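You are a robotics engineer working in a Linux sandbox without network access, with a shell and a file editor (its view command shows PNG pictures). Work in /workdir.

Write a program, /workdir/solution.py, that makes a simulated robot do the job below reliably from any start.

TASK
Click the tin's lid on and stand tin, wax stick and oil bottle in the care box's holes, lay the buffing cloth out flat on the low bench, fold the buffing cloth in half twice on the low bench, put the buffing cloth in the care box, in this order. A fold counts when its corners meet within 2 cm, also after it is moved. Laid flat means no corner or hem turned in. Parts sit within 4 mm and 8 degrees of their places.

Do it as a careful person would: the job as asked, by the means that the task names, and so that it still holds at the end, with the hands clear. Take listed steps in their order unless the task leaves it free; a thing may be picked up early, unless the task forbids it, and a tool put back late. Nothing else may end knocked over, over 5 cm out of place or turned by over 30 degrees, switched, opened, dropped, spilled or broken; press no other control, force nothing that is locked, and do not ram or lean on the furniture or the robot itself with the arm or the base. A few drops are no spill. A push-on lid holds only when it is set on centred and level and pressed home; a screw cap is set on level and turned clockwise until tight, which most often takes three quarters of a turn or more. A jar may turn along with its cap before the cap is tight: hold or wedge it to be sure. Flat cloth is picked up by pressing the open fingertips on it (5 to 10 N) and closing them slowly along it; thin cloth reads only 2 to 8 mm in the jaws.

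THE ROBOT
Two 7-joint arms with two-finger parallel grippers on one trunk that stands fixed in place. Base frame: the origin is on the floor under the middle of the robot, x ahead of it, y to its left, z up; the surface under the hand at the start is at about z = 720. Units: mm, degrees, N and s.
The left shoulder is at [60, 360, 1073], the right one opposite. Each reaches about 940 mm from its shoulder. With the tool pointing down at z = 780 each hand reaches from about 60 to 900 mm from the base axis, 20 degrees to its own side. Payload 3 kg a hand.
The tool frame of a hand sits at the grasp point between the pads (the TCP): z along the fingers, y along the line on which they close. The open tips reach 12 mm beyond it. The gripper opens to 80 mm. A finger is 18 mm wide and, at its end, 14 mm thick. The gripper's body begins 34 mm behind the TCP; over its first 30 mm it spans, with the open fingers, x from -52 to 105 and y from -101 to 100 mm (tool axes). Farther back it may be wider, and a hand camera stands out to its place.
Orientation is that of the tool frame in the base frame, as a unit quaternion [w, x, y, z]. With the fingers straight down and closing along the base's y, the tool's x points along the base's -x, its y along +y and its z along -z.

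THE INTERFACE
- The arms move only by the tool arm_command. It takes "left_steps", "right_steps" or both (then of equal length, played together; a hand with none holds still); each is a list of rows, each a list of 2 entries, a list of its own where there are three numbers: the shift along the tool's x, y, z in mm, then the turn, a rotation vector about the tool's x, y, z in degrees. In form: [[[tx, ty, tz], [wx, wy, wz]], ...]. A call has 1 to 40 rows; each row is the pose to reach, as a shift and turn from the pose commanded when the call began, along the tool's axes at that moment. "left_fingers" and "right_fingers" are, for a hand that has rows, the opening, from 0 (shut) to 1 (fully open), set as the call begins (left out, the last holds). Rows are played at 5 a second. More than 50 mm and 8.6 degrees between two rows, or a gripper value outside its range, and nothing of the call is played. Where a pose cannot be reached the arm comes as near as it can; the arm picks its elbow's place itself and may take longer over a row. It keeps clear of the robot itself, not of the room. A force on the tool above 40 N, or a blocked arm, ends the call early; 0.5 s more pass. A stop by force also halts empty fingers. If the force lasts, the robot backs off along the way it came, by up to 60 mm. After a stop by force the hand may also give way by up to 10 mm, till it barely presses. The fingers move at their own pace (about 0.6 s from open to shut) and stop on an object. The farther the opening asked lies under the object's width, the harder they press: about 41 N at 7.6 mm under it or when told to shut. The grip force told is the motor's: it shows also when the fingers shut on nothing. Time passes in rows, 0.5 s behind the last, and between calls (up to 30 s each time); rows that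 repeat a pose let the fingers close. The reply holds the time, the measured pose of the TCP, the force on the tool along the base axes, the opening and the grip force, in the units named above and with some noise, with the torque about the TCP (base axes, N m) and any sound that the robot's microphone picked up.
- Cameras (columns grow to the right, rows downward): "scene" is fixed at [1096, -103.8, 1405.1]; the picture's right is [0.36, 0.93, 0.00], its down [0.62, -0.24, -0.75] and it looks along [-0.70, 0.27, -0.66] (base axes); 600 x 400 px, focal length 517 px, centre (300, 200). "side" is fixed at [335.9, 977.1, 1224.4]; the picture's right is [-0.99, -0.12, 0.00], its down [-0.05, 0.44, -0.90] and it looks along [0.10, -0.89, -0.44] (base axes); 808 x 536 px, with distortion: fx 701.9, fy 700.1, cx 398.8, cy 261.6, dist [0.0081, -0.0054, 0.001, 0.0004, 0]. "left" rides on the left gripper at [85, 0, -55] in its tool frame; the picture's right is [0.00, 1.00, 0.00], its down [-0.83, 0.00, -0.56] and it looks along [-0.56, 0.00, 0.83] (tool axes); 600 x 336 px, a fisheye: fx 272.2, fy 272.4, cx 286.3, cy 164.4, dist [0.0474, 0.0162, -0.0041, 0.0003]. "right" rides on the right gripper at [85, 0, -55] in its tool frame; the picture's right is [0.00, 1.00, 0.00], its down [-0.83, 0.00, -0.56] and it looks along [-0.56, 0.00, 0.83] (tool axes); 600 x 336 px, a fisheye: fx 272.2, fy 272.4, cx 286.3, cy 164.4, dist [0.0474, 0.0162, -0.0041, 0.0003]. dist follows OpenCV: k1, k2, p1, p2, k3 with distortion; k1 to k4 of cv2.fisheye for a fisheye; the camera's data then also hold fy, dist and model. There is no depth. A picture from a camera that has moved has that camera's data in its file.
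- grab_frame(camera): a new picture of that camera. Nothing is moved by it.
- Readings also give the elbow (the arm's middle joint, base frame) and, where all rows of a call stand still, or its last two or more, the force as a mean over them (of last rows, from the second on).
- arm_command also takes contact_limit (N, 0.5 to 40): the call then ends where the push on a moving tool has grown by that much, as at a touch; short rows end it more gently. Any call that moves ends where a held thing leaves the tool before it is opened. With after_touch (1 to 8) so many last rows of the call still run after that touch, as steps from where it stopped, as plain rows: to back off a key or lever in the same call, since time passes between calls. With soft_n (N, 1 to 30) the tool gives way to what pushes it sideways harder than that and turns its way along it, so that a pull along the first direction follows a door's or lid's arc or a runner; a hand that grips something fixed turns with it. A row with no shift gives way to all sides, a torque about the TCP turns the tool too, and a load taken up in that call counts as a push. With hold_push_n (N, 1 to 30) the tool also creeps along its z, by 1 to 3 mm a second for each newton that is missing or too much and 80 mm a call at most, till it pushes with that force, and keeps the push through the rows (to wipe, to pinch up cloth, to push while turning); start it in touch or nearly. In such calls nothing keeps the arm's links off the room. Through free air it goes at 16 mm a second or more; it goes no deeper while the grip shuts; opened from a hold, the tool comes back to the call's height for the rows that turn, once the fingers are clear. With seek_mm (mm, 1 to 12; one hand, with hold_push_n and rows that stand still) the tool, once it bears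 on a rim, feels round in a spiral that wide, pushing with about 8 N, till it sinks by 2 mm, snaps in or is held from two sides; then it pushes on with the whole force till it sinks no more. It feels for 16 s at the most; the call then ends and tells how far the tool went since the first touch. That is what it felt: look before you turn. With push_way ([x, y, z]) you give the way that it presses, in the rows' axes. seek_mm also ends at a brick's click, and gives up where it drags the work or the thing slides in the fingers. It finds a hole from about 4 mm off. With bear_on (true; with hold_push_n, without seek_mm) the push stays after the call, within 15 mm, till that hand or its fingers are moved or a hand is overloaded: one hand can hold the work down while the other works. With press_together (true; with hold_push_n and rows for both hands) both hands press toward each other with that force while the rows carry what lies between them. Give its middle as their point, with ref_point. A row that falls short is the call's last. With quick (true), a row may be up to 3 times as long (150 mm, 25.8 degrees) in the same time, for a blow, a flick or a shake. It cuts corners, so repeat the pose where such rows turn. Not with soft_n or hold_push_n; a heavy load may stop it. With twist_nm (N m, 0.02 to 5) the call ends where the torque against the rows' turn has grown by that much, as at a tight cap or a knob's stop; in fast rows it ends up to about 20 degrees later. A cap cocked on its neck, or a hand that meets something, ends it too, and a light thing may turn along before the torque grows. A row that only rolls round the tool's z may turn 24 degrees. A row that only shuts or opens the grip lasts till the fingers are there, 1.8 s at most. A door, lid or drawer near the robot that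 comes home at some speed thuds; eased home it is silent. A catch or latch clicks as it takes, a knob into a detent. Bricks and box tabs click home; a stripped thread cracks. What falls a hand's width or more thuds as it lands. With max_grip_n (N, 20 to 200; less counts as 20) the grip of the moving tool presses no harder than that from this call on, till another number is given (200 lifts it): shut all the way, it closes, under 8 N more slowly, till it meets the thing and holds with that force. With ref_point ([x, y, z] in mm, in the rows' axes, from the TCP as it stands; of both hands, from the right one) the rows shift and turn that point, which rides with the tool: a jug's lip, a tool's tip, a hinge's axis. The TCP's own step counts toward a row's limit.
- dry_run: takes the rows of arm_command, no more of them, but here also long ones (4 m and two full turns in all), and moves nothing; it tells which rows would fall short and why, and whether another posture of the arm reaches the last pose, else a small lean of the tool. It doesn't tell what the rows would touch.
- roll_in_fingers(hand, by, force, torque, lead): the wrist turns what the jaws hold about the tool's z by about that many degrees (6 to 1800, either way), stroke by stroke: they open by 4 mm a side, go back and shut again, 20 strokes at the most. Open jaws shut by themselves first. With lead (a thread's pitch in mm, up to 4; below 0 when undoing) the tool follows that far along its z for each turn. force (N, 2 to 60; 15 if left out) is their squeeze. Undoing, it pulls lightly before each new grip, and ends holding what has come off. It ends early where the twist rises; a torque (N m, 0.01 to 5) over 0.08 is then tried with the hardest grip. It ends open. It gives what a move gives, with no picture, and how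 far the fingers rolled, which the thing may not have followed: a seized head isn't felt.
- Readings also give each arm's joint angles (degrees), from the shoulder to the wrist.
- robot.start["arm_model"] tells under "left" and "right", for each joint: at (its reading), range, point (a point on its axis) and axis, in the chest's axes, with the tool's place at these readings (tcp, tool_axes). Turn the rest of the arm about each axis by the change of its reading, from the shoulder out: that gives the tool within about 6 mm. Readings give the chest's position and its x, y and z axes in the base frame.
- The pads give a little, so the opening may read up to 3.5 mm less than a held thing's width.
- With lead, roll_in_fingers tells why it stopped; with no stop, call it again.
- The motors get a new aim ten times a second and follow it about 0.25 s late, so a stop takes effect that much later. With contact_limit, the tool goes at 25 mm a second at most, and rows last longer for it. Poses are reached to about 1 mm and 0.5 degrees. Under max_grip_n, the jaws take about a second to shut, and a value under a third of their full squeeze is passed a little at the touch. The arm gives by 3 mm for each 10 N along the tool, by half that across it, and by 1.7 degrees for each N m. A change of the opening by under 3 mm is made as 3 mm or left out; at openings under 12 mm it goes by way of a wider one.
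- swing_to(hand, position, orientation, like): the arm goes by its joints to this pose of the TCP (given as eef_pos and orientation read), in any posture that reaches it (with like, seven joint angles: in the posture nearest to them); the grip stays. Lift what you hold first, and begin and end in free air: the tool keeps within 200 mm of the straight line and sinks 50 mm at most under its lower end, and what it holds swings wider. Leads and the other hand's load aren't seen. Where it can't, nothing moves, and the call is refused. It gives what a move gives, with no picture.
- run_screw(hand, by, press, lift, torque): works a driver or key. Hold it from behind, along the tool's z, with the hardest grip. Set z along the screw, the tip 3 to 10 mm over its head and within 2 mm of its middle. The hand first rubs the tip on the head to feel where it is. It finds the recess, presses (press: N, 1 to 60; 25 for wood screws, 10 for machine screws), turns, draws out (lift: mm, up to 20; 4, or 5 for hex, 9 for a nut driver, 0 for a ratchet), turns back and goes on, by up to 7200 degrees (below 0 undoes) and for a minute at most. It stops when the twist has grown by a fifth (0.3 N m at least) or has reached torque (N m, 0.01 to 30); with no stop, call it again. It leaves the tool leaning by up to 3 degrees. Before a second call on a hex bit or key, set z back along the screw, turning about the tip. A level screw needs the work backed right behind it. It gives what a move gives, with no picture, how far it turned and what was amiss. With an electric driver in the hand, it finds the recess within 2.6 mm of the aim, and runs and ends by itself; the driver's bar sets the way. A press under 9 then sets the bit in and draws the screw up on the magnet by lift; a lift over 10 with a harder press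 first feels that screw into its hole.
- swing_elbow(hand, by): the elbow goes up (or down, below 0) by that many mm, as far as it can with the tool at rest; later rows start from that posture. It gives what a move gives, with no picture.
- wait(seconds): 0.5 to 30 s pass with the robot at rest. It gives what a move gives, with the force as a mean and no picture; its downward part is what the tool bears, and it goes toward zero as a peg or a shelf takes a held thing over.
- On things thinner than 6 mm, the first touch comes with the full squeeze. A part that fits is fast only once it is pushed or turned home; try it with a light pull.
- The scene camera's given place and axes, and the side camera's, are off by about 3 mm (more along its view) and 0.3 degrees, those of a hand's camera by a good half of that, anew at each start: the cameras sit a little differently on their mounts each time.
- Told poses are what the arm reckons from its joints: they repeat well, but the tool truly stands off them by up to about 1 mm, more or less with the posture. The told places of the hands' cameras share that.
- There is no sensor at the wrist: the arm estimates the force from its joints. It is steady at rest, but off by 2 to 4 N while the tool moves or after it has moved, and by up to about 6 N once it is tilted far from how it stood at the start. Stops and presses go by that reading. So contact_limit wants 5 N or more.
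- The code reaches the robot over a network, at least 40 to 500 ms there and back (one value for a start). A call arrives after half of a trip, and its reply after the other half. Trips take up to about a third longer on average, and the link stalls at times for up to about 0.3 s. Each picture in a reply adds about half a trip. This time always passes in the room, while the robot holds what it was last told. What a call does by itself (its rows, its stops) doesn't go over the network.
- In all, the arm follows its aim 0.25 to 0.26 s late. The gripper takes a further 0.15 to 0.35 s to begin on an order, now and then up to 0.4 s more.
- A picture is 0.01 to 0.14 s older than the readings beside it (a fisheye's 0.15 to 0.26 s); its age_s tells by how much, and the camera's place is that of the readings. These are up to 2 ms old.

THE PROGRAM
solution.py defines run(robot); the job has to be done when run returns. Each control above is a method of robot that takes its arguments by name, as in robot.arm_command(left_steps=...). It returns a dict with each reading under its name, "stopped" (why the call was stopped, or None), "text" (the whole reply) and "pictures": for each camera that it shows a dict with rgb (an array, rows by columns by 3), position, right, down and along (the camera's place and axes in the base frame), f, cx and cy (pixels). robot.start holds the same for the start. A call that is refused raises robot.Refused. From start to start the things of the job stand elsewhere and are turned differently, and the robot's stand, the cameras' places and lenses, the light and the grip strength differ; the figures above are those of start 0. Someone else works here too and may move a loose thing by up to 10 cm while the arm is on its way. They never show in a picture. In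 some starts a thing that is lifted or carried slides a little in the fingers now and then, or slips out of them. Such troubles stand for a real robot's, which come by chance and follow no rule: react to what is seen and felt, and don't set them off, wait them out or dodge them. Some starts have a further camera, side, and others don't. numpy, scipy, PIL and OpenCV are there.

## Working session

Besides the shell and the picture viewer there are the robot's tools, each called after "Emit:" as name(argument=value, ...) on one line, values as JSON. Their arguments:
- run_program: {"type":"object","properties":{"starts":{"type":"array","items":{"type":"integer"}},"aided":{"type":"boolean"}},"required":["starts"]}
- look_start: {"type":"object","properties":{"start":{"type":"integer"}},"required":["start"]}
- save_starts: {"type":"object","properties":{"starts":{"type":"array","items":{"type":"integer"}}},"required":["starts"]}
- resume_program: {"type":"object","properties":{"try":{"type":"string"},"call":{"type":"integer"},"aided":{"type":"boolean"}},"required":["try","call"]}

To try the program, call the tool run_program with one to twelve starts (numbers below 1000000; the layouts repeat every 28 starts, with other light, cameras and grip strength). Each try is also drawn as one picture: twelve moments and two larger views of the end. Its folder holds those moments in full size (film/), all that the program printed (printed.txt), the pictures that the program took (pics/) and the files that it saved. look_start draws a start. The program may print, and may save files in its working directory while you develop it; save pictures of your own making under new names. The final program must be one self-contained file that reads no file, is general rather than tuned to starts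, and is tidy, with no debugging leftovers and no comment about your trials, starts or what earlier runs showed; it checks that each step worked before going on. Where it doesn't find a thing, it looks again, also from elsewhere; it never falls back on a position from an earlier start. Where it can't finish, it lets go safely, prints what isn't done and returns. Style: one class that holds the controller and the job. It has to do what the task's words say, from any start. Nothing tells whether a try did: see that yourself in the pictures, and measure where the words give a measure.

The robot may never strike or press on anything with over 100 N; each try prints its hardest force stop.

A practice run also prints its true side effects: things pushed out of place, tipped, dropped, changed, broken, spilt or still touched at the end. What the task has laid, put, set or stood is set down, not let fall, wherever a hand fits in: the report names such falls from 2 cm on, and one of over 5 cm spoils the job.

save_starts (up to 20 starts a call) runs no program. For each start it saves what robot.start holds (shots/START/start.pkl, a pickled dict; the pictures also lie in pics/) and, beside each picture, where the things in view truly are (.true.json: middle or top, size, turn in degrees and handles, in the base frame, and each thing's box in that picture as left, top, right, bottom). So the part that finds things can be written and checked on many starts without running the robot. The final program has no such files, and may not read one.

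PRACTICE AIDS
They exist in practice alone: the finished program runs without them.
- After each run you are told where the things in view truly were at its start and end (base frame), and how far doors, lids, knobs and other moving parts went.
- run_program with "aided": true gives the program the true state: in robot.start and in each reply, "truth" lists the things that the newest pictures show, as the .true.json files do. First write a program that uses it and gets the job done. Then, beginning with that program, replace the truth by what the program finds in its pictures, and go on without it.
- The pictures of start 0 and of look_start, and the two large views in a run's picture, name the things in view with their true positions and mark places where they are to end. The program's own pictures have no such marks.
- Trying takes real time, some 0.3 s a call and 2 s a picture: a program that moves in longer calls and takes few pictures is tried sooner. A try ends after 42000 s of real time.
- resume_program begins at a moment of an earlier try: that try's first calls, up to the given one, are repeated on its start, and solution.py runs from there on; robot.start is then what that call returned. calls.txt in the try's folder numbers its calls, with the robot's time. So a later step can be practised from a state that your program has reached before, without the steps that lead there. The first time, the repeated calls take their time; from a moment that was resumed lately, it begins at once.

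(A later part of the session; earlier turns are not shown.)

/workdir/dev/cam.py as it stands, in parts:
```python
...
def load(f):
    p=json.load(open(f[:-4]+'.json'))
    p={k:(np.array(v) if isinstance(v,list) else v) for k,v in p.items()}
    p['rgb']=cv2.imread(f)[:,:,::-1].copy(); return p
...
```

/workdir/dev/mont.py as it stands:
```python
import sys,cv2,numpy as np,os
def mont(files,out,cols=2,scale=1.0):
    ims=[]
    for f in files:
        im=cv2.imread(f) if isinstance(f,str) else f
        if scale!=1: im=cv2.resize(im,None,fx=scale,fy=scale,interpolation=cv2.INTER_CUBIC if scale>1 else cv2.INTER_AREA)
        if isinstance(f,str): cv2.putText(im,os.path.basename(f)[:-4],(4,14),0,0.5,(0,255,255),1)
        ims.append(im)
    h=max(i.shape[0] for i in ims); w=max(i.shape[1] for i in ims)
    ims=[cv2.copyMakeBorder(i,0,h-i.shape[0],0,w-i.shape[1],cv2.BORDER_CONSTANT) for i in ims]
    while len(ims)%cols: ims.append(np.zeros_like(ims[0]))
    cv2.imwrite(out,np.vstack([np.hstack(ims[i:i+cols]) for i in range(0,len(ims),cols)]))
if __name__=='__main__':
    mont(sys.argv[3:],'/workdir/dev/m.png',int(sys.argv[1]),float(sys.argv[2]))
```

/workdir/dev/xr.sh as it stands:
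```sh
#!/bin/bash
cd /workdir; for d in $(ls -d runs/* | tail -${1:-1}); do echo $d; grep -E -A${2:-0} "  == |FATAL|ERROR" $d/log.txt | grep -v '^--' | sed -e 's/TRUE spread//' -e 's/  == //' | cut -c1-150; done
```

```bash
cd /workdir; sed -n 331,640p src/h_cloth.py; cat src/i_job.py; cat dev/x1.py dev/known.py | cut -c1-250
```

```text
        if any(terrain(self.box, crease + (width / 2 + 20) * heading(side)) > BENCH for side in azimuth(tip.out) + np.array([-20, 20, 160, 200])):
            return False
        self.move(pose(0, 50), pose(0, 4), step=20, rest=1, fingers={'left': width})
        self.stay(['left'], 3, 0)
        caught = self.holds_cloth('left')
        log('    uncurl', self.opening('left'))  #D
        if caught:
            self.move(pose(20, 50), pose(110, 60, 30), pose(110, 60, 30), pose(35, 60), pose(14, 40), step=18, rest=1)
        self.let_go(['left'], 70 if caught else 30)
        return caught

    def tidy_corner(self, point, toward):
        """Looks at a corner from close above, and uncurls it if it ends short. Gives it, if its hems are straight."""
        before = 32
        for again in (True, True, False):
            picture = self.overlook(point - 10 * heading(toward), 260, 45 if point[0] > 600 else 135 if point[0] < 400 and point[1] > 200 else 90)
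            tip = hems_meeting(cloth_outline([picture], point, 150, 1), toward)
            log('    tidy', point[:2].round(), tip and 'short %.1f' % tip.short, tip and dev_corner(tip))  #D
            if not (again and tip and SHARP < tip.short < before - 2 and self.uncurl(tip)):
                return tip
            before = tip.short

    def begin_anew(self, outline, done, trailed):
        """Hangs the cloth up, finds two neighbouring corners and lays it out by them."""
        corners, stray = quad(outline)
        right, left = corner(outline, 225), corner(outline, 135)
        if area(outline) < 0.35 * CLOTH ** 2 and sides(corners).min() > 140 and stray < 22:
            handle = corners[2] + 110 * unit(corners[3] - corners[2])
        elif trailed:
            handle = corner(outline, 0).point - (100, 0, 0)
        elif done:
            near = 140 * unit(left.point - right.point)
            handle = left.point - near if left.clean else right.point + near
        else:
            handle = outline.mean(0)
        self.hang_up(outline, handle)
        self.take_next_corner(self.catch_lowest_corner())
        self.lay_outward()

    def lay_again(self, outline, done):
        """Takes the cloth by its near corners, if they show, and lays it inward if they are the cloth's own, else outward.
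        Either turns up corners that were curled under. Gives the way, or None."""
        ends = [corner(outline, 225), corner(outline, 135)]
        near = ends[1].point - ends[0].point
        outs = next((k for k, step in enumerate(done[::-1]) if step != 'out'), len(done))
        if not (area(outline) > CLOTH ** 2 / 2 and abs(azimuth(near) - 90) < 25 and 235 < np.linalg.norm(near) < 375):
            return None
        short = [0, 0]
        for k, end in enumerate(ends):
            if not end.clean:
                tip = np.linalg.norm(near) > 300 and self.tidy_corner(end.point, azimuth(near) + 135 - 90 * k)
                short[k] = tip.short if tip else np.inf
                ends[k] = tip if short[k] < 20 else end
        points = [end.point for end in ends]
        if outs and max(short) < (8 if outs == 1 else 20) and 334 < np.linalg.norm(points[1] - points[0]) < 366:
            self.take_sides(points)
            self.lay_inward()
            return 'in'
        if outs < 3 and done.count('in') < 6:
            self.take_sides(points, 44 if 8 < max(short) < 20 else 28)
            self.lay_outward()
            return 'out'
        return None

    def flatten(self, trailed):
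        """Lays the cloth flat, and gives its corners. Each round improves on the last, or begins anew."""
        done, failures = [], 0
        while self.reading['clock'] < PATIENCE:
            outline = self.see_cloth()
            corners, stray = quad(outline)
            shortest, last = sides(corners).min(), ''.join(done[-1:])
            log('  sheet area %.2f' % (area(outline) / CLOTH ** 2), sides(corners).round(), 'stray %.0f' % stray, done[-1:], dev_cloth())  #D
            if last == 'sharp' and shortest > 338 and stray < 9:
                return corners
            DEV.enough()  #D
            try:
                if failures > 1:
                    step = None
                elif last in ('', 'in') and 290 < shortest < 344 and stray < 30:
                    self.smooth(corners)
                    step = 'smooth'
                elif last in ('', 'in', 'smooth') and shortest > 315 and stray < 30:
                    tips = [self.tidy_corner(point, azimuth(point - corners.mean(0))) for point in corners]
                    step = 'sharp' if all(tip and tip.short < SHARP + 1 + done.count('in') for tip in tips) else 'blunt'
                else:
                    step = self.lay_again(outline, done)
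                if step is None:
                    before, done = done, []
                    self.begin_anew(outline, before, trailed)
                done.append(step or 'out')
                if step not in ('sharp', 'blunt'):
                    self.withdraw_right()
            except RuntimeError as error:
                log('ERROR', error)  #D
                trailed = self.drop_cloth()
                done, failures = ([], 0) if trailed else (done + done[-1:], failures + 1)
            else:
                trailed, failures = False, 0
        raise RuntimeError('the cloth does not come to lie flat')

    # ---------------------------------------------------------------- folding the cloth

    def tip_over(self, hands, way, far):
        """Opens the fingers on the standing crease, and sweeps it over toward an azimuth."""
        self.stay(hands, 2, 24)
        self.move(*({hand: (self.aim[hand][0] + onward * heading(way) + high * UP, self.aim[hand][1]) for hand in hands}
                    for onward, high in ((10, 10), (far, 12))), step=8)
        self.move(self.lifted(hands, 60), step=20)

    def see_folded(self, middle, length, allowed=25):
        """The corners of the folded cloth, which has to be of the given length and half its own width."""
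        picture = self.overlook(middle - (0, 30, 0), 240 + length / 2)
        corners, stray = quad(cloth_outline([picture], middle, 320, 1, middle[2]))
        log('  == folded', length, sides(corners).round(), 'stray %.0f' % stray, dev_cloth() if length > 200 else dev_rel())  #D
        if abs(sides(corners) - (CLOTH / 2, length) * 2).max() > 28 or stray > allowed:
            raise RuntimeError('the cloth is not folded evenly')
        return corners

    def see_quartered(self, middle, own, allowed=25):
        """The corners of the cloth folded in four; at one of them its own corners have to meet."""
        corners = self.see_folded(middle, CLOTH / 2, allowed)
        outline = cloth_outline([self.overlook(corners[own], 200)], corners[own], 70, 0.5, middle[2])
        spread = corner_spread(outline, azimuth(corners[own] - corners[own - 2]))
        log('  == spread %.1f' % spread)  #D
        if spread > DEV.spread:
            raise RuntimeError('the corners of the cloth do not meet')
        return corners

    def fold_once(self, corners):
        """Lifts the flat cloth by its middle line, and lays it down doubled, lengthwise away from the robot."""
        span, along = CLOTH - 2 * INSET + 2, self.take_sides(corners, 0)[1]
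        middle = (self.aim['left'][0] + self.aim['right'][0]) / 2
        first = [self.line(at(middle - span / 2 * heading(a), z), span, a)
                 for a, z in ((along, 830), (along, 935), (60, 935), (30, 935))]
        end = np.array([384, self.free_edge() + 26, BENCH + 21])
        room = SHOULDER['right'][1] + np.sqrt(900 ** 2 - (end[0] - SHOULDER['right'][0]) ** 2) - end[1]
        self.lay(end, 270, [(above, before * np.clip(room / 300, 0.6, 1)) for above, before in DOUBLED], span, 0, first)
        self.tip_over(SHOULDER, 270, 32)
        self.withdraw_right()
        return self.see_folded(at(end + (span / 2, 68, 0), BENCH + 3), CLOTH)

    @staticmethod
    def leading(tips, way, pitch, side=135):
        """The left hand with its fingertips at a point, closing along a way and leaning toward it;
        its camera points as nearly as that allows toward a side."""
        axes = tool(side + wrap(azimuth(way) + 90 - side, 180), pitch, azimuth(-way))
        return {'left': (tips - 12 * axes[:, 2], axes)}

    @staticmethod
    def abreast(middle, span, way, roll):
        """Both hands with their fingertips at the ends of a span across a way, closing along it and leaning toward it
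        by the roll. The right one also leans toward the left one, the more the farther it has to reach."""
        across = np.cross(UP, way)

        def pose(side, splay):
            axes = turn(-across, roll) @ tool(azimuth(side), -splay)
            return middle + span / 2 * side - 12 * axes[:, 2], axes
        poses = [pose(-across, splay) for splay in range(10, 22)]
        return {'left': pose(across, 0), 'right': next((p for p in poses if extension('right', p) < 704), poses[-1])}

    def ply_stays(self, edge, inward):
        """Whether cloth still lies where a lifted edge lay."""
        picture = self.picture('left')
        behind = np.array([edge + 8 * inward + aside * np.cross(inward, UP) for aside in range(0, 40, 2)])
        seen = sample(evidence(picture, 'cloth'), project(picture, behind[None])).mean()
        log('  == left behind %.2f' % seen, dev_rel())  #D
        return seen >= 0

    def see_edge(self, hand, end, along, inward, far):
        """Where an edge of the folded cloth lies, so far along from its end, of which a guess is given."""
        outline = cloth_outline([self.picture(hand)], end + far / 1.5 * along, 60 + far / 1.5, 1, end[2])
        end, expected = corner(outline, azimuth(-inward - along)).point, end
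        onward, inside = ((outline - end) @ np.array([along, inward]).T).T
        edge = inside[(abs(onward - far) < 12) & (inside < 25)]
        if np.linalg.norm(end - expected) > 45 or len(edge) == 0:
            raise RuntimeError('the cloth is no longer in its place')
        log('    end', end.round(), 'edge', (end + far * along + edge.min() * inward).round(), dev_abs())  #D
        return end + far * along + edge.min() * inward

    def see_end(self, ends, inward):
        """Where both hands go on an edge of the folded cloth, whose right and left ends are given roughly:
        the middle between them, their span, and the way across the edge away from the robot."""
        across = unit(ends[1] - ends[0])
        right = self.see_edge('right', ends[0], across, inward, 14)
        left = self.see_edge('left', ends[1], -across, inward, DEV.inset)
        return (left + right) / 2, np.linalg.norm(left - right), np.cross(unit(left - right), UP)

    def hover_at(self, ends):
        """Brings both hands over the near edge of the folded cloth, and looks where they go on it."""
        middle, way = ends.mean(0), np.cross(unit(ends[1] - ends[0]), UP)
        if np.linalg.norm(self.aim['right'][0] - middle) > 200:
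            self.swing('left', raised(self.abreast(middle + 50 * way, SPAN + 200, way, 0)['left'], 200))
            self.swing('right', raised(self.abreast(middle + 50 * way, SPAN + 100, way, 0)['right'], 160))
        self.move(self.abreast(middle + 20 * way + 90 * UP, SPAN, way, 0), rest=2, fingers=dict.fromkeys(SHOULDER, 70))
        return self.see_end(ends, way)

    def take_end(self, ends):
        """Both hands take the halved cloth by its near end. One finger of each stands on the cloth, and the other
        sweeps both plies up from beside it. If a ply stays behind, the other is laid back and they try again."""
        for width, beside, roll in DEV.pinches:
            edge, span, way = self.hover_at(ends)
            point = edge + (width / 2 - beside) * way + UP
            self.pinch(self.abreast(point, span, way, roll), width)
            self.picture('left'); self.picture('right'); log('  == grip', width, [self.opening(hand) for hand in SHOULDER], dev_rel())  #D
            if self.opening('left') > TWO_PLIES and self.holds_cloth('right'):
                lifted = self.abreast(point + 15 * way + 30 * UP, span, way, 0)
                self.move(lifted, self.abreast(point + 50 * way + 55 * UP, span, way, 0), step=20, rest=2)
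                if not self.ply_stays(edge + span / 2 * np.cross(UP, way), way):
                    return point, span, way
                self.move(lifted, step=15)
            self.move(self.abreast(point + 4 * UP, span, way, 0), step=15)
            self.let_go(list(SHOULDER), 64)
        raise RuntimeError('the cloth cannot be taken by both its plies')

    def fold_again(self, corners):
        """Lifts the near end of the halved cloth, which draws the far end within reach, and lays it on that."""
        start, span, way = self.take_end(corners[:2])
        across, goal = np.cross(UP, way), min(self.farthest(825), 560)
        top = start + (goal - 195 - start[0]) * way + 205 * UP
        for _ in range(3):
            self.move(self.abreast(top, span, way, -10), step=20, rest=2)
            expected = at(top + 195 * way + CLOTH / 4 * across, BENCH + 3)
            far = corner(cloth_outline([self.picture('left')], expected, 130, 1, BENCH + 3), azimuth(way + across)).point
            log('  == drawn', top.round(), far.round(), dev_abs())  #D
            if far[0] < goal + 12:
                break
            top = top + 0.7 * (far[0] - goal) * UP
        end = at(far - (span / 2 + DEV.inset) * across, BENCH)
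        self.move(*(self.abreast(end + above * UP - before * way, span, way, roll) for above, before, roll in OVER),
                  step=20, rest=2)
        end, _, way = self.see_end([far - CLOTH / 2 * across, far], -way)
        self.move(self.abreast(at(end - DEV.short * way, BENCH + DEV.land), span, way, 0), step=15, rest=1)
        if not all(self.holds_cloth(hand) for hand in SHOULDER):
            raise RuntimeError('the cloth has slipped out')
        self.picture('left'); self.picture('right'); log('  == over', dev_rel())  #D
        DEV.release(self, way)
        self.withdraw_right()
        return self.see_quartered(at(end - 85 * way, BENCH + 5), 2)

    # ---------------------------------------------------------------- putting the cloth in

    def take_spine(self, poses, way, width):
        """Sweeps the spine of the cloth up against the fingers that stand on it, which keep their place.
        Tells whether all plies are held; else spreads them again."""
        self.press_on(poses, width)
        self.picture('left'); log('  == pressed', dev_rel())  #D
        self.move({hand: (self.aim[hand][0] + (width / 2 - 3) * DEV.drift * way, self.aim[hand][1]) for hand in poses},
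                  step=12, rest=1, fingers=dict.fromkeys(poses, 0), hold_push_n=8)
        self.move(self.lifted(poses, 9), rest=2, fingers=dict.fromkeys(poses, 0))
        for hand in poses: self.picture(hand)  #D
        log('  == spine', width, [self.opening(hand) for hand in poses], dev_rel())  #D
        if self.opening('left') > FOUR_PLIES and self.opening('right') > TWO_PLIES:
            return True
        self.move({hand: raised(pose, 2) for hand, pose in poses.items()}, step=10)
        self.let_go(list(poses), width, press=True)
        return False

    def lift_packet(self, ends):
        """Both hands take the folded cloth by the ends of its spine, and lift it. Gives their span."""
        for width, beside, roll, DEV.drift in DEV.spine:
            edge, span, way = self.hover_at(ends)
            middle = edge + (width / 2 - beside) * way + 5 * UP
            if self.take_spine(self.abreast(middle, span, way, roll), way, width):
                self.move(*(self.abreast(middle + onward * way + high * UP, span, way, roll)
                            for onward, high, roll in ((25, 35, 5), (55, 110, 10), (90, 200, 15), (110, 280, 20))), step=25)
                return span
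        raise RuntimeError('the cloth cannot be taken by all its plies')

    def put_in_box(self, corners):
        """Carries the folded cloth by its spine, and draws it in over the far wall of the box, which keeps its plies flat."""
        span, way = self.lift_packet(corners[:2]), self.box.axes[:, 0]
        legs = [self.abreast(self.in_box(x, -42, z), span, way, roll) for x, z, roll in DRAW]
        self.move(legs[0], step=35, rest=2)
        self.raise_elbows()
        self.picture('left'); log('  == hanging', [self.opening(hand) for hand in SHOULDER], dev_rel())  #D
        if not all(self.holds_cloth(hand) for hand in SHOULDER):
            raise RuntimeError('the cloth has slipped out')
        self.move(*legs[1:], step=20, rest=1)
        self.picture('left'); log('  == down', dev_rel())  #D
        self.tip_over(SHOULDER, azimuth(-way), 20)
        self.move(self.lifted(SHOULDER, 110))
        self.swing('right', (at(SHOULDER['right'] + (300, -330), 1100), tool(180)))
        return self.see_quartered(self.in_box(0, -39, FLOOR + 5), 2, 40)

    def pack_cloth(self):
        """Lays the cloth flat, folds it twice and puts it in; begins anew if one of these did not come out right."""
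        trailed = False
        DEV.cloth = 1  #D
        while True:
            try:
                corners = self.flatten(trailed)
                log('  == flat'); DEV.vary()  #D
                corners = self.fold_again(self.fold_once(corners))
                self.find_box()
                return self.put_in_box(corners)
            except RuntimeError as error:
                log('ERROR', error)  #D
                DEV.enough()  #D
                trailed = self.drop_cloth()
                if self.reading['clock'] > PATIENCE:
                    raise

    # ---------------------------------------------------------------- the job

    def take_stock(self):
        """Looks where the box stands, and if that is news, where the things are."""
        names = [name for name in (['tin'] if self.lid_on else ['lid', 'open tin']) + ['stick', 'bottle']
                 if not (self.load and self.load.name == name)]
        if self.find_box():
            self.survey([name for name in names if not (name in self.things and self.in_hole(name, self.things[name]))])
        for name in names:
            if name not in self.things:
                self.attempt(self.find, name)

    def recover(self):
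        """After a step with the small things has failed: sets down what is still held, and frees the hands."""
        self.stay(SHOULDER, 3)
        if self.load and self.opening(self.load.hand) < 8:
            self.load = None
        for hand in SHOULDER:
            if not (self.load and self.load.hand == hand) and self.opening(hand) < 70:
                self.attempt(self.stay, [hand], 3, self.opening(hand) + 10)
            self.move({hand: raised(self.aim[hand], max(900 - self.aim[hand][0][2], 0))})
        if self.load and (self.load.hand == 'right' or self.load.name == 'lid'):
            self.put_aside()
        self.take_stock()
        if self.load:
            self.put_aside()

    def persist(self, step, *arguments, tries=5):
        for _ in range(tries - 1):
            try:
                return step(*arguments)
            except RuntimeError as error:
                log('ERROR', error)  #D
                self.attempt(self.recover)
        return step(*arguments)

    def do(self):
        """Does the steps in their order, and tells what is left undone."""
        steps = [('finding the care box', self.persist, self.take_stock),
                 ('clicking the lid on the tin', self.persist, self.close_tin),
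                 *((f'standing the {name} in its hole', self.persist, self.stow, name) for name in HOLES),
                 ('laying the cloth flat, folding it twice and putting it in the box', self.pack_cloth)]
        for k, (_, step, *arguments) in enumerate(steps):
            try:
                step(*arguments)
            except RuntimeError as error:
                print(f'Stopped, because {error}. Not done:', '; '.join(name for name, *_ in steps[k:]))
                if self.load:
                    self.attempt(self.put_aside)
                break
        self.free_hands()

def snap(job, note, hands=('left',)):
    for hand in hands: job.picture(hand)
    log('  == %s' % note, [job.opening(h) for h in SHOULDER], dev_rel(), '#%d' % DEV.n)
def run(robot):
    job, s = resumed(robot)
    try: plan(job)
    except Exception: log('FATAL', traceback.format_exc()[-700:])
def KK(): return np.array(true('cloth')['own_corners'], float)
def limit(s):
    def enough():
        if time.time() - DEV.t > s: raise TimeoutError('time')
    DEV.enough = enough
def packet(job):
    job.picture('left'); return job.see_folded(at(KK().mean(0) - (80, 80, 0), BENCH + 5), 175)
def strip(job):
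    job.picture('left'); return job.see_folded(at(KK().mean(0) - (0, 85, 0), BENCH + 3), CLOTH)

KNOWN = {84: {'box': [501.4, -79.9, 0.0], 'yaw': 0.4, 'cam': [-1.8, -2.1], 'white': {'left': [0.10599999874830246, -0.125], 'right': [0.08380000293254852, -0.12800000607967377]}}, 85: {'box': [497.5, -79.5, 0.0], 'yaw': -0.5, 'cam': [-0.3, 0.5], 'whi
def resumed(robot):
    import os, re
    s = int(re.search(r'start(\d+)', os.getcwd()).group(1)); k = KNOWN[s]
    job = CareBoxJob.__new__(CareBoxJob)
    job.robot, job.reading = robot, robot.start
    if 'left_eef_pos' not in robot.start: job.reading = robot.wait(seconds=0.5)
    job.aim = {h: job.pose(h) for h in SHOULDER}
    job.white = {h: np.array(k['white'].get(h, k['white']['left']), np.float32) for h in SHOULDER}
    job.camera_error = {'left': np.array(k['cam']), 'right': np.zeros(2)}
    job.box = SimpleNamespace(middle=np.array(k['box']), axes=turn(UP, k['yaw'])); job.bench = at(job.box.middle, BENCH)
    job.things = {n: SimpleNamespace(middle=job.seat(n), axes=job.box.axes) for n in HOLES}
    job.load, job.sounds, job.lid_on = None, '', True
    DEV.cloth = 1
    return job, s
```

```bash
cd /workdir; ls runs | tail -8; dev/xr.sh 2 | cut -c1-190; for d in runs/076* runs/077*; do grep -E "  end |drawn" $d/log.txt | cut -c1-200; done
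```

```text
072_start241
072_start244
072_start247
073_start0
074_start234
075_start234
076_start234
077_start234
runs/076_start234
folded 350.0 [173. 351. 173. 363.] stray 4 TRUE open 0.51 top 733 sides [6, 355, 8, 353] diag [355, 353] z [2, 1, 1, 8]
grip 32 [2.6, 1.6]  338 / 339 [[0, 0, 24], [0, -7, 22], [338, -1, 1], [336, 3, 8]] top 747
left behind -1.00  287 / 293 [[0, 0, 61], [0, -7, 59], [287, -1, 1], [285, 3, 8]] top 783
drawn [365. 207. 929.] [577. 294. 723.] [[367, 294, 931], [366, 287, 929], [578, 294, 721], [575, 297, 728]]
drawn [365. 207. 941.] [573. 294. 723.] [[367, 294, 943], [366, 287, 941], [574, 294, 721], [571, 297, 728]]
drawn [365. 207. 950.] [563. 293. 723.] [[368, 294, 951], [367, 287, 949], [564, 294, 721], [561, 297, 728]]
over  13 / 19 [[0, 0, 17], [0, -6, 14], [11, 1, 1], [9, 4, 1]] top 740
folded 175.0 [178. 178. 175. 172.] stray 4  10 / 13 [[0, 0, 11], [-4, -5, 12], [-4, 2, 1], [-6, 5, 5]] top 738
spread 9.6
spine 48 [7.7, 11.5]  17 / 20 [[0, 0, 10], [-16, 1, 12], [1, -1, 1], [-1, 2, 6]] top 757
hanging [8.0, 11.5]  19 / 48 [[0, 0, 147], [1, 2, 163], [-16, -6, 119], [-6, -2, 125]] top 1032
down  23 / 24 [[0, 0, 30], [-12, 1, 35], [9, -5, 24], [11, -3, 31]] top 781
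folded 175.0 [176. 183. 178. 176.] stray 9  24 / 25 [[0, 0, 30], [-12, 1, 35], [10, -5, 24], [12, -3, 31]] top 760
spread 15.0
runs/077_start234
folded 350.0 [173. 351. 173. 363.] stray 4 TRUE open 0.51 top 733 sides [6, 355, 8, 353] diag [355, 353] z [2, 1, 1, 8]
grip 32 [2.6, 1.9]  341 / 342 [[0, 0, 25], [0, -7, 21], [341, -7, 1], [339, -3, 8]] top 748
left behind -1.00  293 / 299 [[0, 0, 63], [-1, -7, 60], [292, -5, 1], [290, -1, 8]] top 787
drawn [365. 206. 929.] [574. 281. 723.] [[366, 294, 934], [365, 287, 931], [574, 281, 721], [572, 284, 728]]
drawn [365. 206. 939.] [569. 280. 723.] [[366, 293, 943], [365, 286, 940], [569, 281, 721], [567, 284, 728]]
over  13 / 20 [[0, 0, 18], [-1, -7, 16], [6, 2, 1], [4, 5, 1]] top 743
folded 175.0 [177. 180. 173. 174.] stray 5  16 / 17 [[0, 0, 9], [-4, -7, 12], [-12, 2, 1], [-14, 5, 5]] top 740
spread 15.5
pressed  16 / 17 [[0, 0, 9], [-4, -7, 12], [-12, 2, 1], [-14, 5, 5]] top 737
spine 34 [10.2, 3.5]  17 / 17 [[0, 0, 8], [-15, -3, 13], [-12, 5, 1], [-15, 8, 6]] top 745
hanging [9.6, 3.2]  108 / 130 [[0, 0, 69], [15, 107, 141], [2, 108, 124], [-7, 9, 73]] top 1024
FATAL ), (48, 5, 4, 1)]; c = job.fold_again(strip(job)); job.put_in_box(c)
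    end [344. 126. 723.] edge [344. 140. 723.] [[346, 294, 722], [346, 288, 721], [701, 289, 721], [699, 293, 728]]
    end [348. 293. 723.] edge [345. 273. 723.] [[346, 294, 722], [346, 288, 721], [701, 289, 721], [699, 293, 728]]
  == drawn [365. 207. 929.] [577. 294. 723.] [[367, 294, 931], [366, 287, 929], [578, 294, 721], [575, 297, 728]]
  == drawn [365. 207. 941.] [573. 294. 723.] [[367, 294, 943], [366, 287, 941], [574, 294, 721], [571, 297, 728]]
  == drawn [365. 207. 950.] [563. 293. 723.] [[368, 294, 951], [367, 287, 949], [564, 294, 721], [561, 297, 728]]
    end [570. 129. 723.] edge [571. 143. 723.] [[502, 295, 794], [501, 288, 792], [565, 294, 721], [562, 297, 728]]
    end [563. 293. 723.] edge [567. 273. 723.] [[502, 295, 794], [501, 288, 792], [565, 294, 721], [562, 297, 728]]
    end [402. 118. 725.] edge [398. 131. 725.] [[574, 294, 731], [570, 289, 732], [570, 296, 721], [568, 299, 725]]
    end [397. 290. 725.] edge [395. 270. 725.] [[574, 294, 731], [570, 289, 732], [570, 296, 721], [568, 299, 725]]
    end [344. 126. 723.] edge [344. 140. 723.] [[346, 294, 722], [346, 288, 721], [701, 289, 721], [699, 293, 728]]
    end [347. 292. 723.] edge [345. 272. 723.] [[346, 294, 722], [346, 288, 721], [701, 289, 721], [699, 293, 728]]
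  == drawn [365. 206. 929.] [574. 281. 723.] [[366, 294, 934], [365, 287, 931], [574, 281, 721], [572, 284, 728]]
  == drawn [365. 206. 939.] [569. 280. 723.] [[366, 293, 943], [365, 286, 940], [569, 281, 721], [567, 284, 728]]
    end [582. 115. 723.] edge [583. 129. 723.] [[506, 282, 797], [506, 275, 794], [569, 281, 721], [566, 284, 728]]
    end [568. 279. 723.] edge [573. 259. 723.] [[507, 282, 797], [506, 275, 794], [569, 281, 721], [566, 284, 728]]
    end [423.  97. 725.] edge [420. 110. 725.] [[582, 281, 729], [578, 274, 732], [570, 283, 721], [568, 286, 725]]
    end [405. 259. 725.] edge [405. 239. 725.] [[582, 281, 729], [578, 274, 732], [570, 283, 721], [568, 286, 725]]
```

```bash
cd /workdir; for d in runs/066* runs/067* runs/069* runs/071* runs/076* runs/077*; do echo $d; grep -E "  == (spine|down|folded|pressed|hang)" $d/log.txt | cut -c1-10 >/dev/null; python - $d <<'E'
import sys,glob,pickle,numpy as np
fs=sorted(glob.glob(sys.argv[1]+'/p*.pkl'))
last=None
for f in fs[-14:]:
    d=pickle.load(open(f,'rb'))
    t=[t for t in d['truth'] or [] if t['name']=='buffing cloth' and 'own_corners' in t]
    if not t: continue
    K=np.array(t[0]['own_corners']).round().astype(int)
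    s=str((K-(0,0,720)).tolist())
    if s!=last: print('  ',f.split('/')[-1][:22].ljust(22),s,np.round(d['last']['left_eef_pos']),d['last']['left_opening'],d['last']['right_opening'])
    last=s
E
done
```

```text
runs/066_start213
   p001_tr4.pkl           [[708, 298, 5], [699, 291, 7], [699, 288, 1], [705, 298, 3]] [706. 257. 831.] 79.9 24.1
   p014_snap.pkl          [[674, 316, 2], [663, 309, 5], [687, 294, 1], [691, 303, 4]] [547. 272. 750.] 11.2 6.8
   p017_snap.pkl          [[664, 301, 65], [665, 294, 80], [658, 289, 60], [661, 296, 60]] [657. 278. 943.] 11.2 6.8
   p018_snap.pkl          [[656, 300, 65], [657, 293, 80], [648, 289, 60], [652, 295, 60]] [657. 278. 943.] 11.2 6.8
   p020_snap.pkl          [[657, -130, 70], [657, -136, 85], [651, -141, 65], [655, -135, 65]] [ 652. -152.  949.] 11.2 6.8
   p021_snap.pkl          [[656, -130, 70], [656, -136, 85], [649, -141, 65], [653, -135, 65]] [ 652. -152.  949.] 11.2 6.8
   p023_snap.pkl          [[646, -125, 13], [643, -127, 26], [638, -139, 6], [644, -132, 6]] [ 552. -152.  851.] 11.2 6.8
   p025_snap.pkl          [[590, -127, 29], [579, -130, 30], [591, -138, 24], [594, -133, 27]] [ 444. -152.  763.] 11.2 6.8
   p030_overlook.pkl      [[592, -130, 30], [581, -132, 30], [592, -140, 24], [596, -136, 27]] [ 500. -187.  951.] 79.9 29.9
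runs/067_start213
   p001_tr4.pkl           [[708, 298, 5], [699, 291, 7], [699, 288, 1], [705, 298, 3]] [706. 257. 831.] 79.9 24.1
   p014_snap.pkl          [[713, 301, 6], [700, 297, 6], [707, 290, 1], [711, 300, 4]] [565. 273. 751.] 11.2 6.5
   p015_snap.pkl          [[713, 301, 6], [700, 297, 6], [707, 290, 1], [712, 300, 4]] [565. 273. 751.] 11.2 6.5
   p017_snap.pkl          [[686, 294, 61], [684, 293, 80], [676, 287, 57], [680, 295, 60]] [674. 278. 943.] 10.8 6.5
   p018_snap.pkl          [[676, 294, 61], [676, 292, 80], [664, 286, 57], [669, 294, 60]] [674. 278. 943.] 10.8 6.5
   p020_snap.pkl          [[661, -135, 67], [660, -135, 86], [652, -143, 62], [656, -134, 66]] [ 653. -152.  949.] 11.2 6.5
   p021_snap.pkl          [[662, -135, 67], [660, -135, 86], [652, -143, 62], [656, -134, 66]] [ 653. -152.  949.] 11.2 6.5
   p023_snap.pkl          [[647, -132, 7], [641, -129, 24], [637, -141, 4], [642, -132, 5]] [ 551. -152.  852.] 11.2 6.5
   p025_snap.pkl          [[594, -134, 29], [578, -132, 29], [592, -141, 24], [593, -134, 28]] [ 443. -152.  763.] 11.2 6.5
   p030_overlook.pkl      [[596, -133, 29], [581, -132, 29], [595, -141, 24], [596, -134, 28]] [ 500. -186.  950.] 79.9 29.5
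runs/069_start213
   p001_tr4.pkl           [[708, 298, 5], [699, 291, 7], [699, 288, 1], [705, 298, 3]] [706. 257. 831.] 79.9 24.1
   p014_snap.pkl          [[720, 296, 7], [705, 292, 7], [711, 289, 1], [716, 299, 5]] [574. 274. 752.] 11.2 7.6
   p017_snap.pkl          [[700, 287, 62], [698, 281, 79], [686, 287, 59], [690, 293, 59]] [684. 277. 942.] 11.2 7.2
   p018_snap.pkl          [[697, 287, 62], [696, 281, 79], [682, 287, 59], [687, 293, 59]] [684. 277. 942.] 11.2 7.2
   p020_snap.pkl          [[673, -147, 66], [670, -151, 83], [658, -146, 63], [664, -139, 63]] [ 656. -152.  946.] 11.2 7.2
   p021_snap.pkl          [[671, -147, 66], [669, -151, 83], [657, -146, 63], [662, -140, 63]] [ 656. -152.  946.] 11.2 7.2
runs/071_start213
   p006_find_box.pkl      [[708, 298, 5], [699, 291, 7], [699, 288, 1], [705, 298, 3]] [507. -65. 910.] 79.9 24.1
   p016_take_spine.pkl    [[695, 307, 6], [685, 300, 7], [689, 297, 1], [693, 307, 4]] [573. 206. 742.] 9.7 24.1
   p022_overlook.pkl      [[635, 299, 6], [623, 291, 7], [628, 289, 1], [633, 299, 4]] [552. 137. 960.] 79.9 24.1
   p034_take_spine.pkl    [[644, 295, 6], [628, 290, 7], [638, 286, 1], [643, 295, 5]] [505. 262. 743.] 16.2 5.8
   p038_put_in_box.pkl    [[665, -133, 164], [663, -133, 182], [649, -135, 160], [656, -121, 164]] [ 633. -157. 1020.] 14.0 5.8
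   p040_put_in_box.pkl    [[577, -133, 29], [563, -131, 31], [574, -124, 24], [572, -118, 28]] [ 448. -157.  764.] 6.1 5.4
   p047_overlook.pkl      [[583, -133, 30], [566, -130, 30], [578, -124, 24], [577, -120, 28]] [ 501. -187.  976.] 79.6 24.5
runs/076_start234
   p024_see_edge.pkl      [[502, 295, 74], [501, 288, 72], [565, 294, 1], [562, 297, 8]] [501. 275. 803.] 2.6 1.6
   p027_fold_again.pkl    [[560, 295, 16], [560, 288, 14], [571, 296, 1], [569, 299, 1]] [560. 276. 746.] 2.6 1.6
   p028_fold_again.pkl    [[560, 295, 17], [560, 289, 14], [571, 296, 1], [569, 299, 1]] [560. 276. 746.] 2.6 1.6
   p034_overlook.pkl      [[574, 294, 11], [570, 289, 12], [570, 296, 1], [568, 299, 5]] [484. 135. 960.] 80.0 35.8
   p047_take_spine.pkl    [[582, 299, 10], [566, 300, 12], [583, 298, 1], [581, 301, 6]] [435. 271. 745.] 7.7 11.5
   p053_put_in_box.pkl    [[606, -130, 147], [607, -128, 163], [590, -136, 119], [600, -132, 125]] [ 584. -153. 1019.] 8.0 11.5
   p055_put_in_box.pkl    [[535, -123, 30], [523, -122, 35], [544, -128, 24], [546, -126, 31]] [ 398. -155.  767.] 5.8 11.5
   p062_overlook.pkl      [[535, -123, 30], [523, -122, 35], [545, -128, 24], [547, -126, 31]] [ 451. -207.  981.] 80.0 23.4
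runs/077_start234
   p018_fold_again.pkl    [[366, 294, 214], [365, 287, 211], [574, 281, 1], [572, 284, 8]] [367. 271. 942.] 2.6 1.9
   p020_fold_again.pkl    [[366, 293, 223], [365, 286, 220], [569, 281, 1], [567, 284, 8]] [367. 271. 951.] 2.6 1.9
   p022_see_edge.pkl      [[506, 282, 77], [506, 275, 74], [569, 281, 1], [566, 284, 8]] [506. 260. 805.] 2.6 1.9
   p023_see_edge.pkl      [[507, 282, 77], [506, 275, 74], [569, 281, 1], [566, 284, 8]] [506. 260. 805.] 2.6 1.9
   p025_fold_again.pkl    [[565, 281, 18], [564, 274, 16], [571, 283, 1], [569, 286, 1]] [566. 259. 747.] 2.6 1.9
   p032_overlook.pkl      [[582, 281, 9], [578, 274, 12], [570, 283, 1], [568, 286, 5]] [492. 118. 960.] 80.0 35.8
   p046_take_spine.pkl    [[581, 278, 8], [566, 275, 13], [569, 283, 1], [566, 286, 6]] [416. 242. 742.] 10.2 3.5
   p052_put_in_box.pkl    [[584, -254, 69], [599, -147, 141], [586, -146, 124], [577, -245, 73]] [ 584. -159. 1020.] 9.6 3.2
```

```bash
cd /workdir; cat dev/show.py; ls runs/076_start234/*.pkl | tail -8; python dev/show.py raw 2 1.6 runs/076_start234/p034*.pkl runs/076_start234/p03[56]*overlook.pkl runs/076_start234/p06[2-9]*overlook.pkl
```

```text
import sys,pickle,glob,os; sys.path.insert(0,'/workdir/dev')
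import numpy as np,cv2
from base1 import ortho,project
from mont import mont
def th(d,name):
    for t in d['truth'] or []:
        if t['name']==name and 'centre' in t: return t
def top(f,res=1.6,z=722,half=290):
    d=pickle.load(open(f,'rb')); t=th(d,'buffing cloth'); c=np.array(t['centre'])
    x0,y0=c[0]-half,c[1]-half
    o=ortho(d['pic'],x0,x0+2*half,y0,y0+2*half,z,res)[:,:,::-1].copy()
    for k in t['own_corners']: cv2.circle(o,(int((k[1]-y0)/res),int((k[0]-x0)/res)),3,(0,0,255),-1)
    cv2.putText(o,f.split('/')[-2][4:]+' '+os.path.basename(f)[1:-4]+' %.2f'%t['lies_open'],(3,14),0,0.5,(0,255,255),1)
    return o
def raw(f):
    d=pickle.load(open(f,'rb')); t=th(d,'buffing cloth'); o=d['pic']['rgb'][:,:,::-1].copy()
    if t:
      for k in project(d['pic'],np.array(t['own_corners'])): cv2.circle(o,tuple(int(v) for v in np.clip(k,-999,999)),2,(0,0,255),-1)
    cv2.putText(o,f.split('/')[-2][4:]+' '+os.path.basename(f)[1:-4],(3,14),0,0.5,(0,255,255),1)
    return o
if __name__=='__main__':
    mode,cols,sc=sys.argv[1],int(sys.argv[2]),float(sys.argv[3])
    mont([top(f,sc) if mode=='top' else raw(f) for f in sys.argv[4:]],'/workdir/dev/m.png',cols,1 if mode=='top' else sc)
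runs/076_start234/p041_see_edge.pkl
runs/076_start234/p042_see_edge.pkl
runs/076_start234/p047_take_spine.pkl
runs/076_start234/p048_take_spine.pkl
runs/076_start234/p053_put_in_box.pkl
runs/076_start234/p055_put_in_box.pkl
runs/076_start234/p062_overlook.pkl
runs/076_start234/p064_overlook.pklTraceback (most recent call last):
  File "/workdir/dev/show.py", line 23, in <module>
    mont([top(f,sc) if mode=='top' else raw(f) for f in sys.argv[4:]],'/workdir/dev/m.png',cols,1 if mode=='top' else sc)
                                        ~~~^^^
  File "/workdir/dev/show.py", line 16, in raw
    d=pickle.load(open(f,'rb')); t=th(d,'buffing cloth'); o=d['pic']['rgb'][:,:,::-1].copy()
                  ~~~~^^^^^^^^
FileNotFoundError: [Errno 2] No such file or directory: 'runs/076_start234/p03[56]*overlook.pkl'
```

View /workdir/dev/m.png

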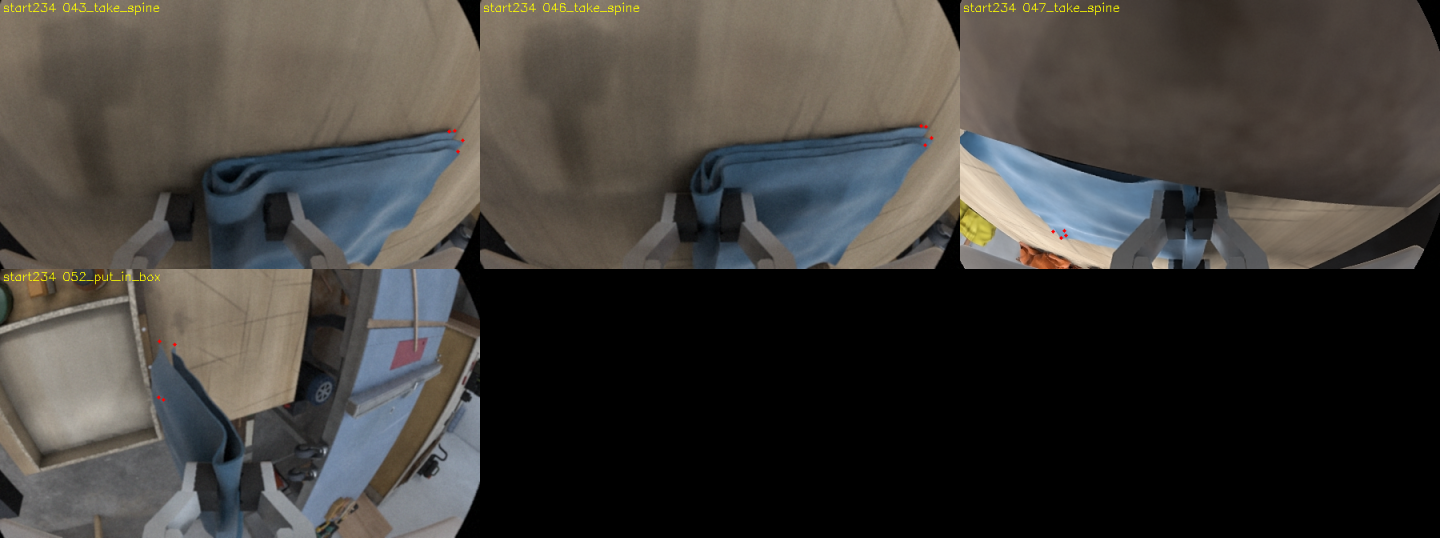

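```bash
cd /workdir; ls runs/076_start234/*overlook.pkl runs/077_start234/*overlook.pkl; python dev/show.py raw 2 1.5 $(ls runs/076_start234/*overlook.pkl | tail -4)  runs/076_start234/p047*.pkl runs/076_start234/p053*.pkl
```

```text
runs/076_start234/p003_overlook.pkl
runs/076_start234/p034_overlook.pkl
runs/076_start234/p037_overlook.pkl
runs/076_start234/p062_overlook.pkl
runs/076_start234/p064_overlook.pkl
runs/077_start234/p003_overlook.pkl
runs/077_start234/p032_overlook.pkl
runs/077_start234/p035_overlook.pkl
```

View /workdir/dev/m.png

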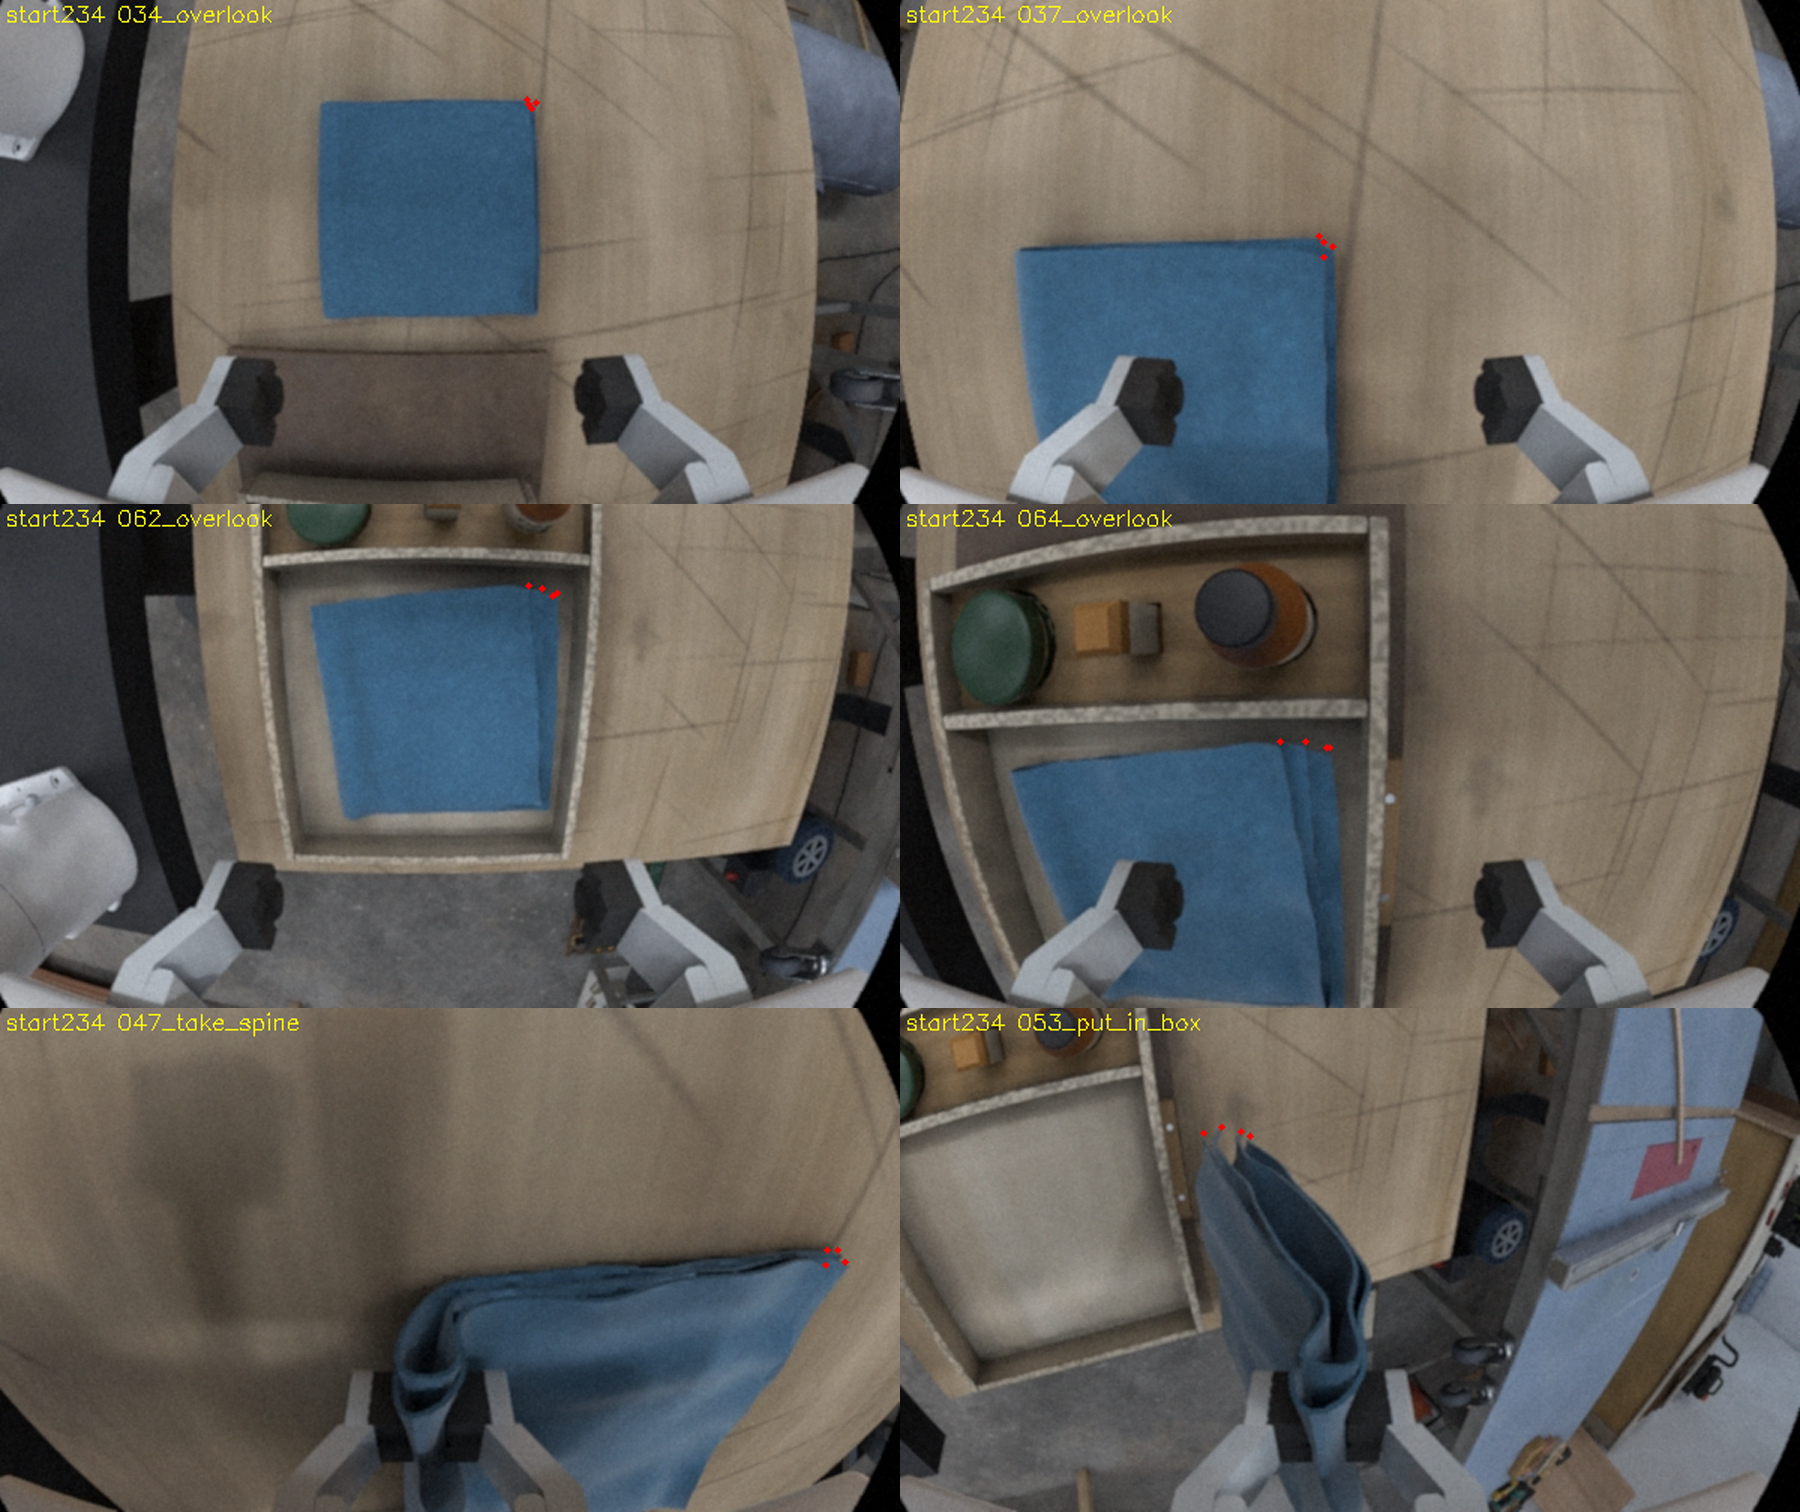

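```bash
cd /workdir
cat dev/f1bad.py | head -30; python dev/f1bad.py 2>&1 | cut -c1-170 | head -50
```

```text
import sys,re,numpy as np
for d in sys.argv[1:]:
    L=open(d+'/log.txt').read().split('\n')
    for i,l in enumerate(L):
        if '== folded 350' in l and 'cloth [[' in L[i-1]:
            K=np.array(eval(re.search(r'cloth (\[\[.*\]\])',L[i-1]).group(1)),float)
            j=max(k for k in range(i) if '== flat' in L[k])
            K0=np.array(eval(re.search(r'cloth (\[\[.*\]\])',[x for x in L[:j] if 'cloth [[' in x][-1]).group(1)),float)
            far=K0[:,0]>K0[:,0].mean(); left=K0[:,1]>K0[:,1].mean()
            idx={('B' if far[k] else 'T')+('f' if left[k] else 'n'):k for k in range(4)}
            td={}
            for x in L[max(0,j-90):j]:
                m=re.search(r'tidy .* short (\S+) TRUE K(\d) short (\S+) z (\S+)',x)
                if m: td.setdefault(int(m.group(2)),[]).append(m.group(1))
            dn=(K[idx['Bn']]-K[idx['Tn']]).astype(int); df=(K[idx['Bf']]-K[idx['Tf']]).astype(int)
            print(d[-3:],'B-T near',dn.tolist(),'far',df.tolist(),'y Tn,Tf',K[idx['Tn'],1].astype(int),K[idx['Tf'],1].astype(int),'z0',{k:int(K0[v,2]-720) for k,v in idx.items()},'short',{k:td.get(v,[])[-2:] for k,v in idx.items()})
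```

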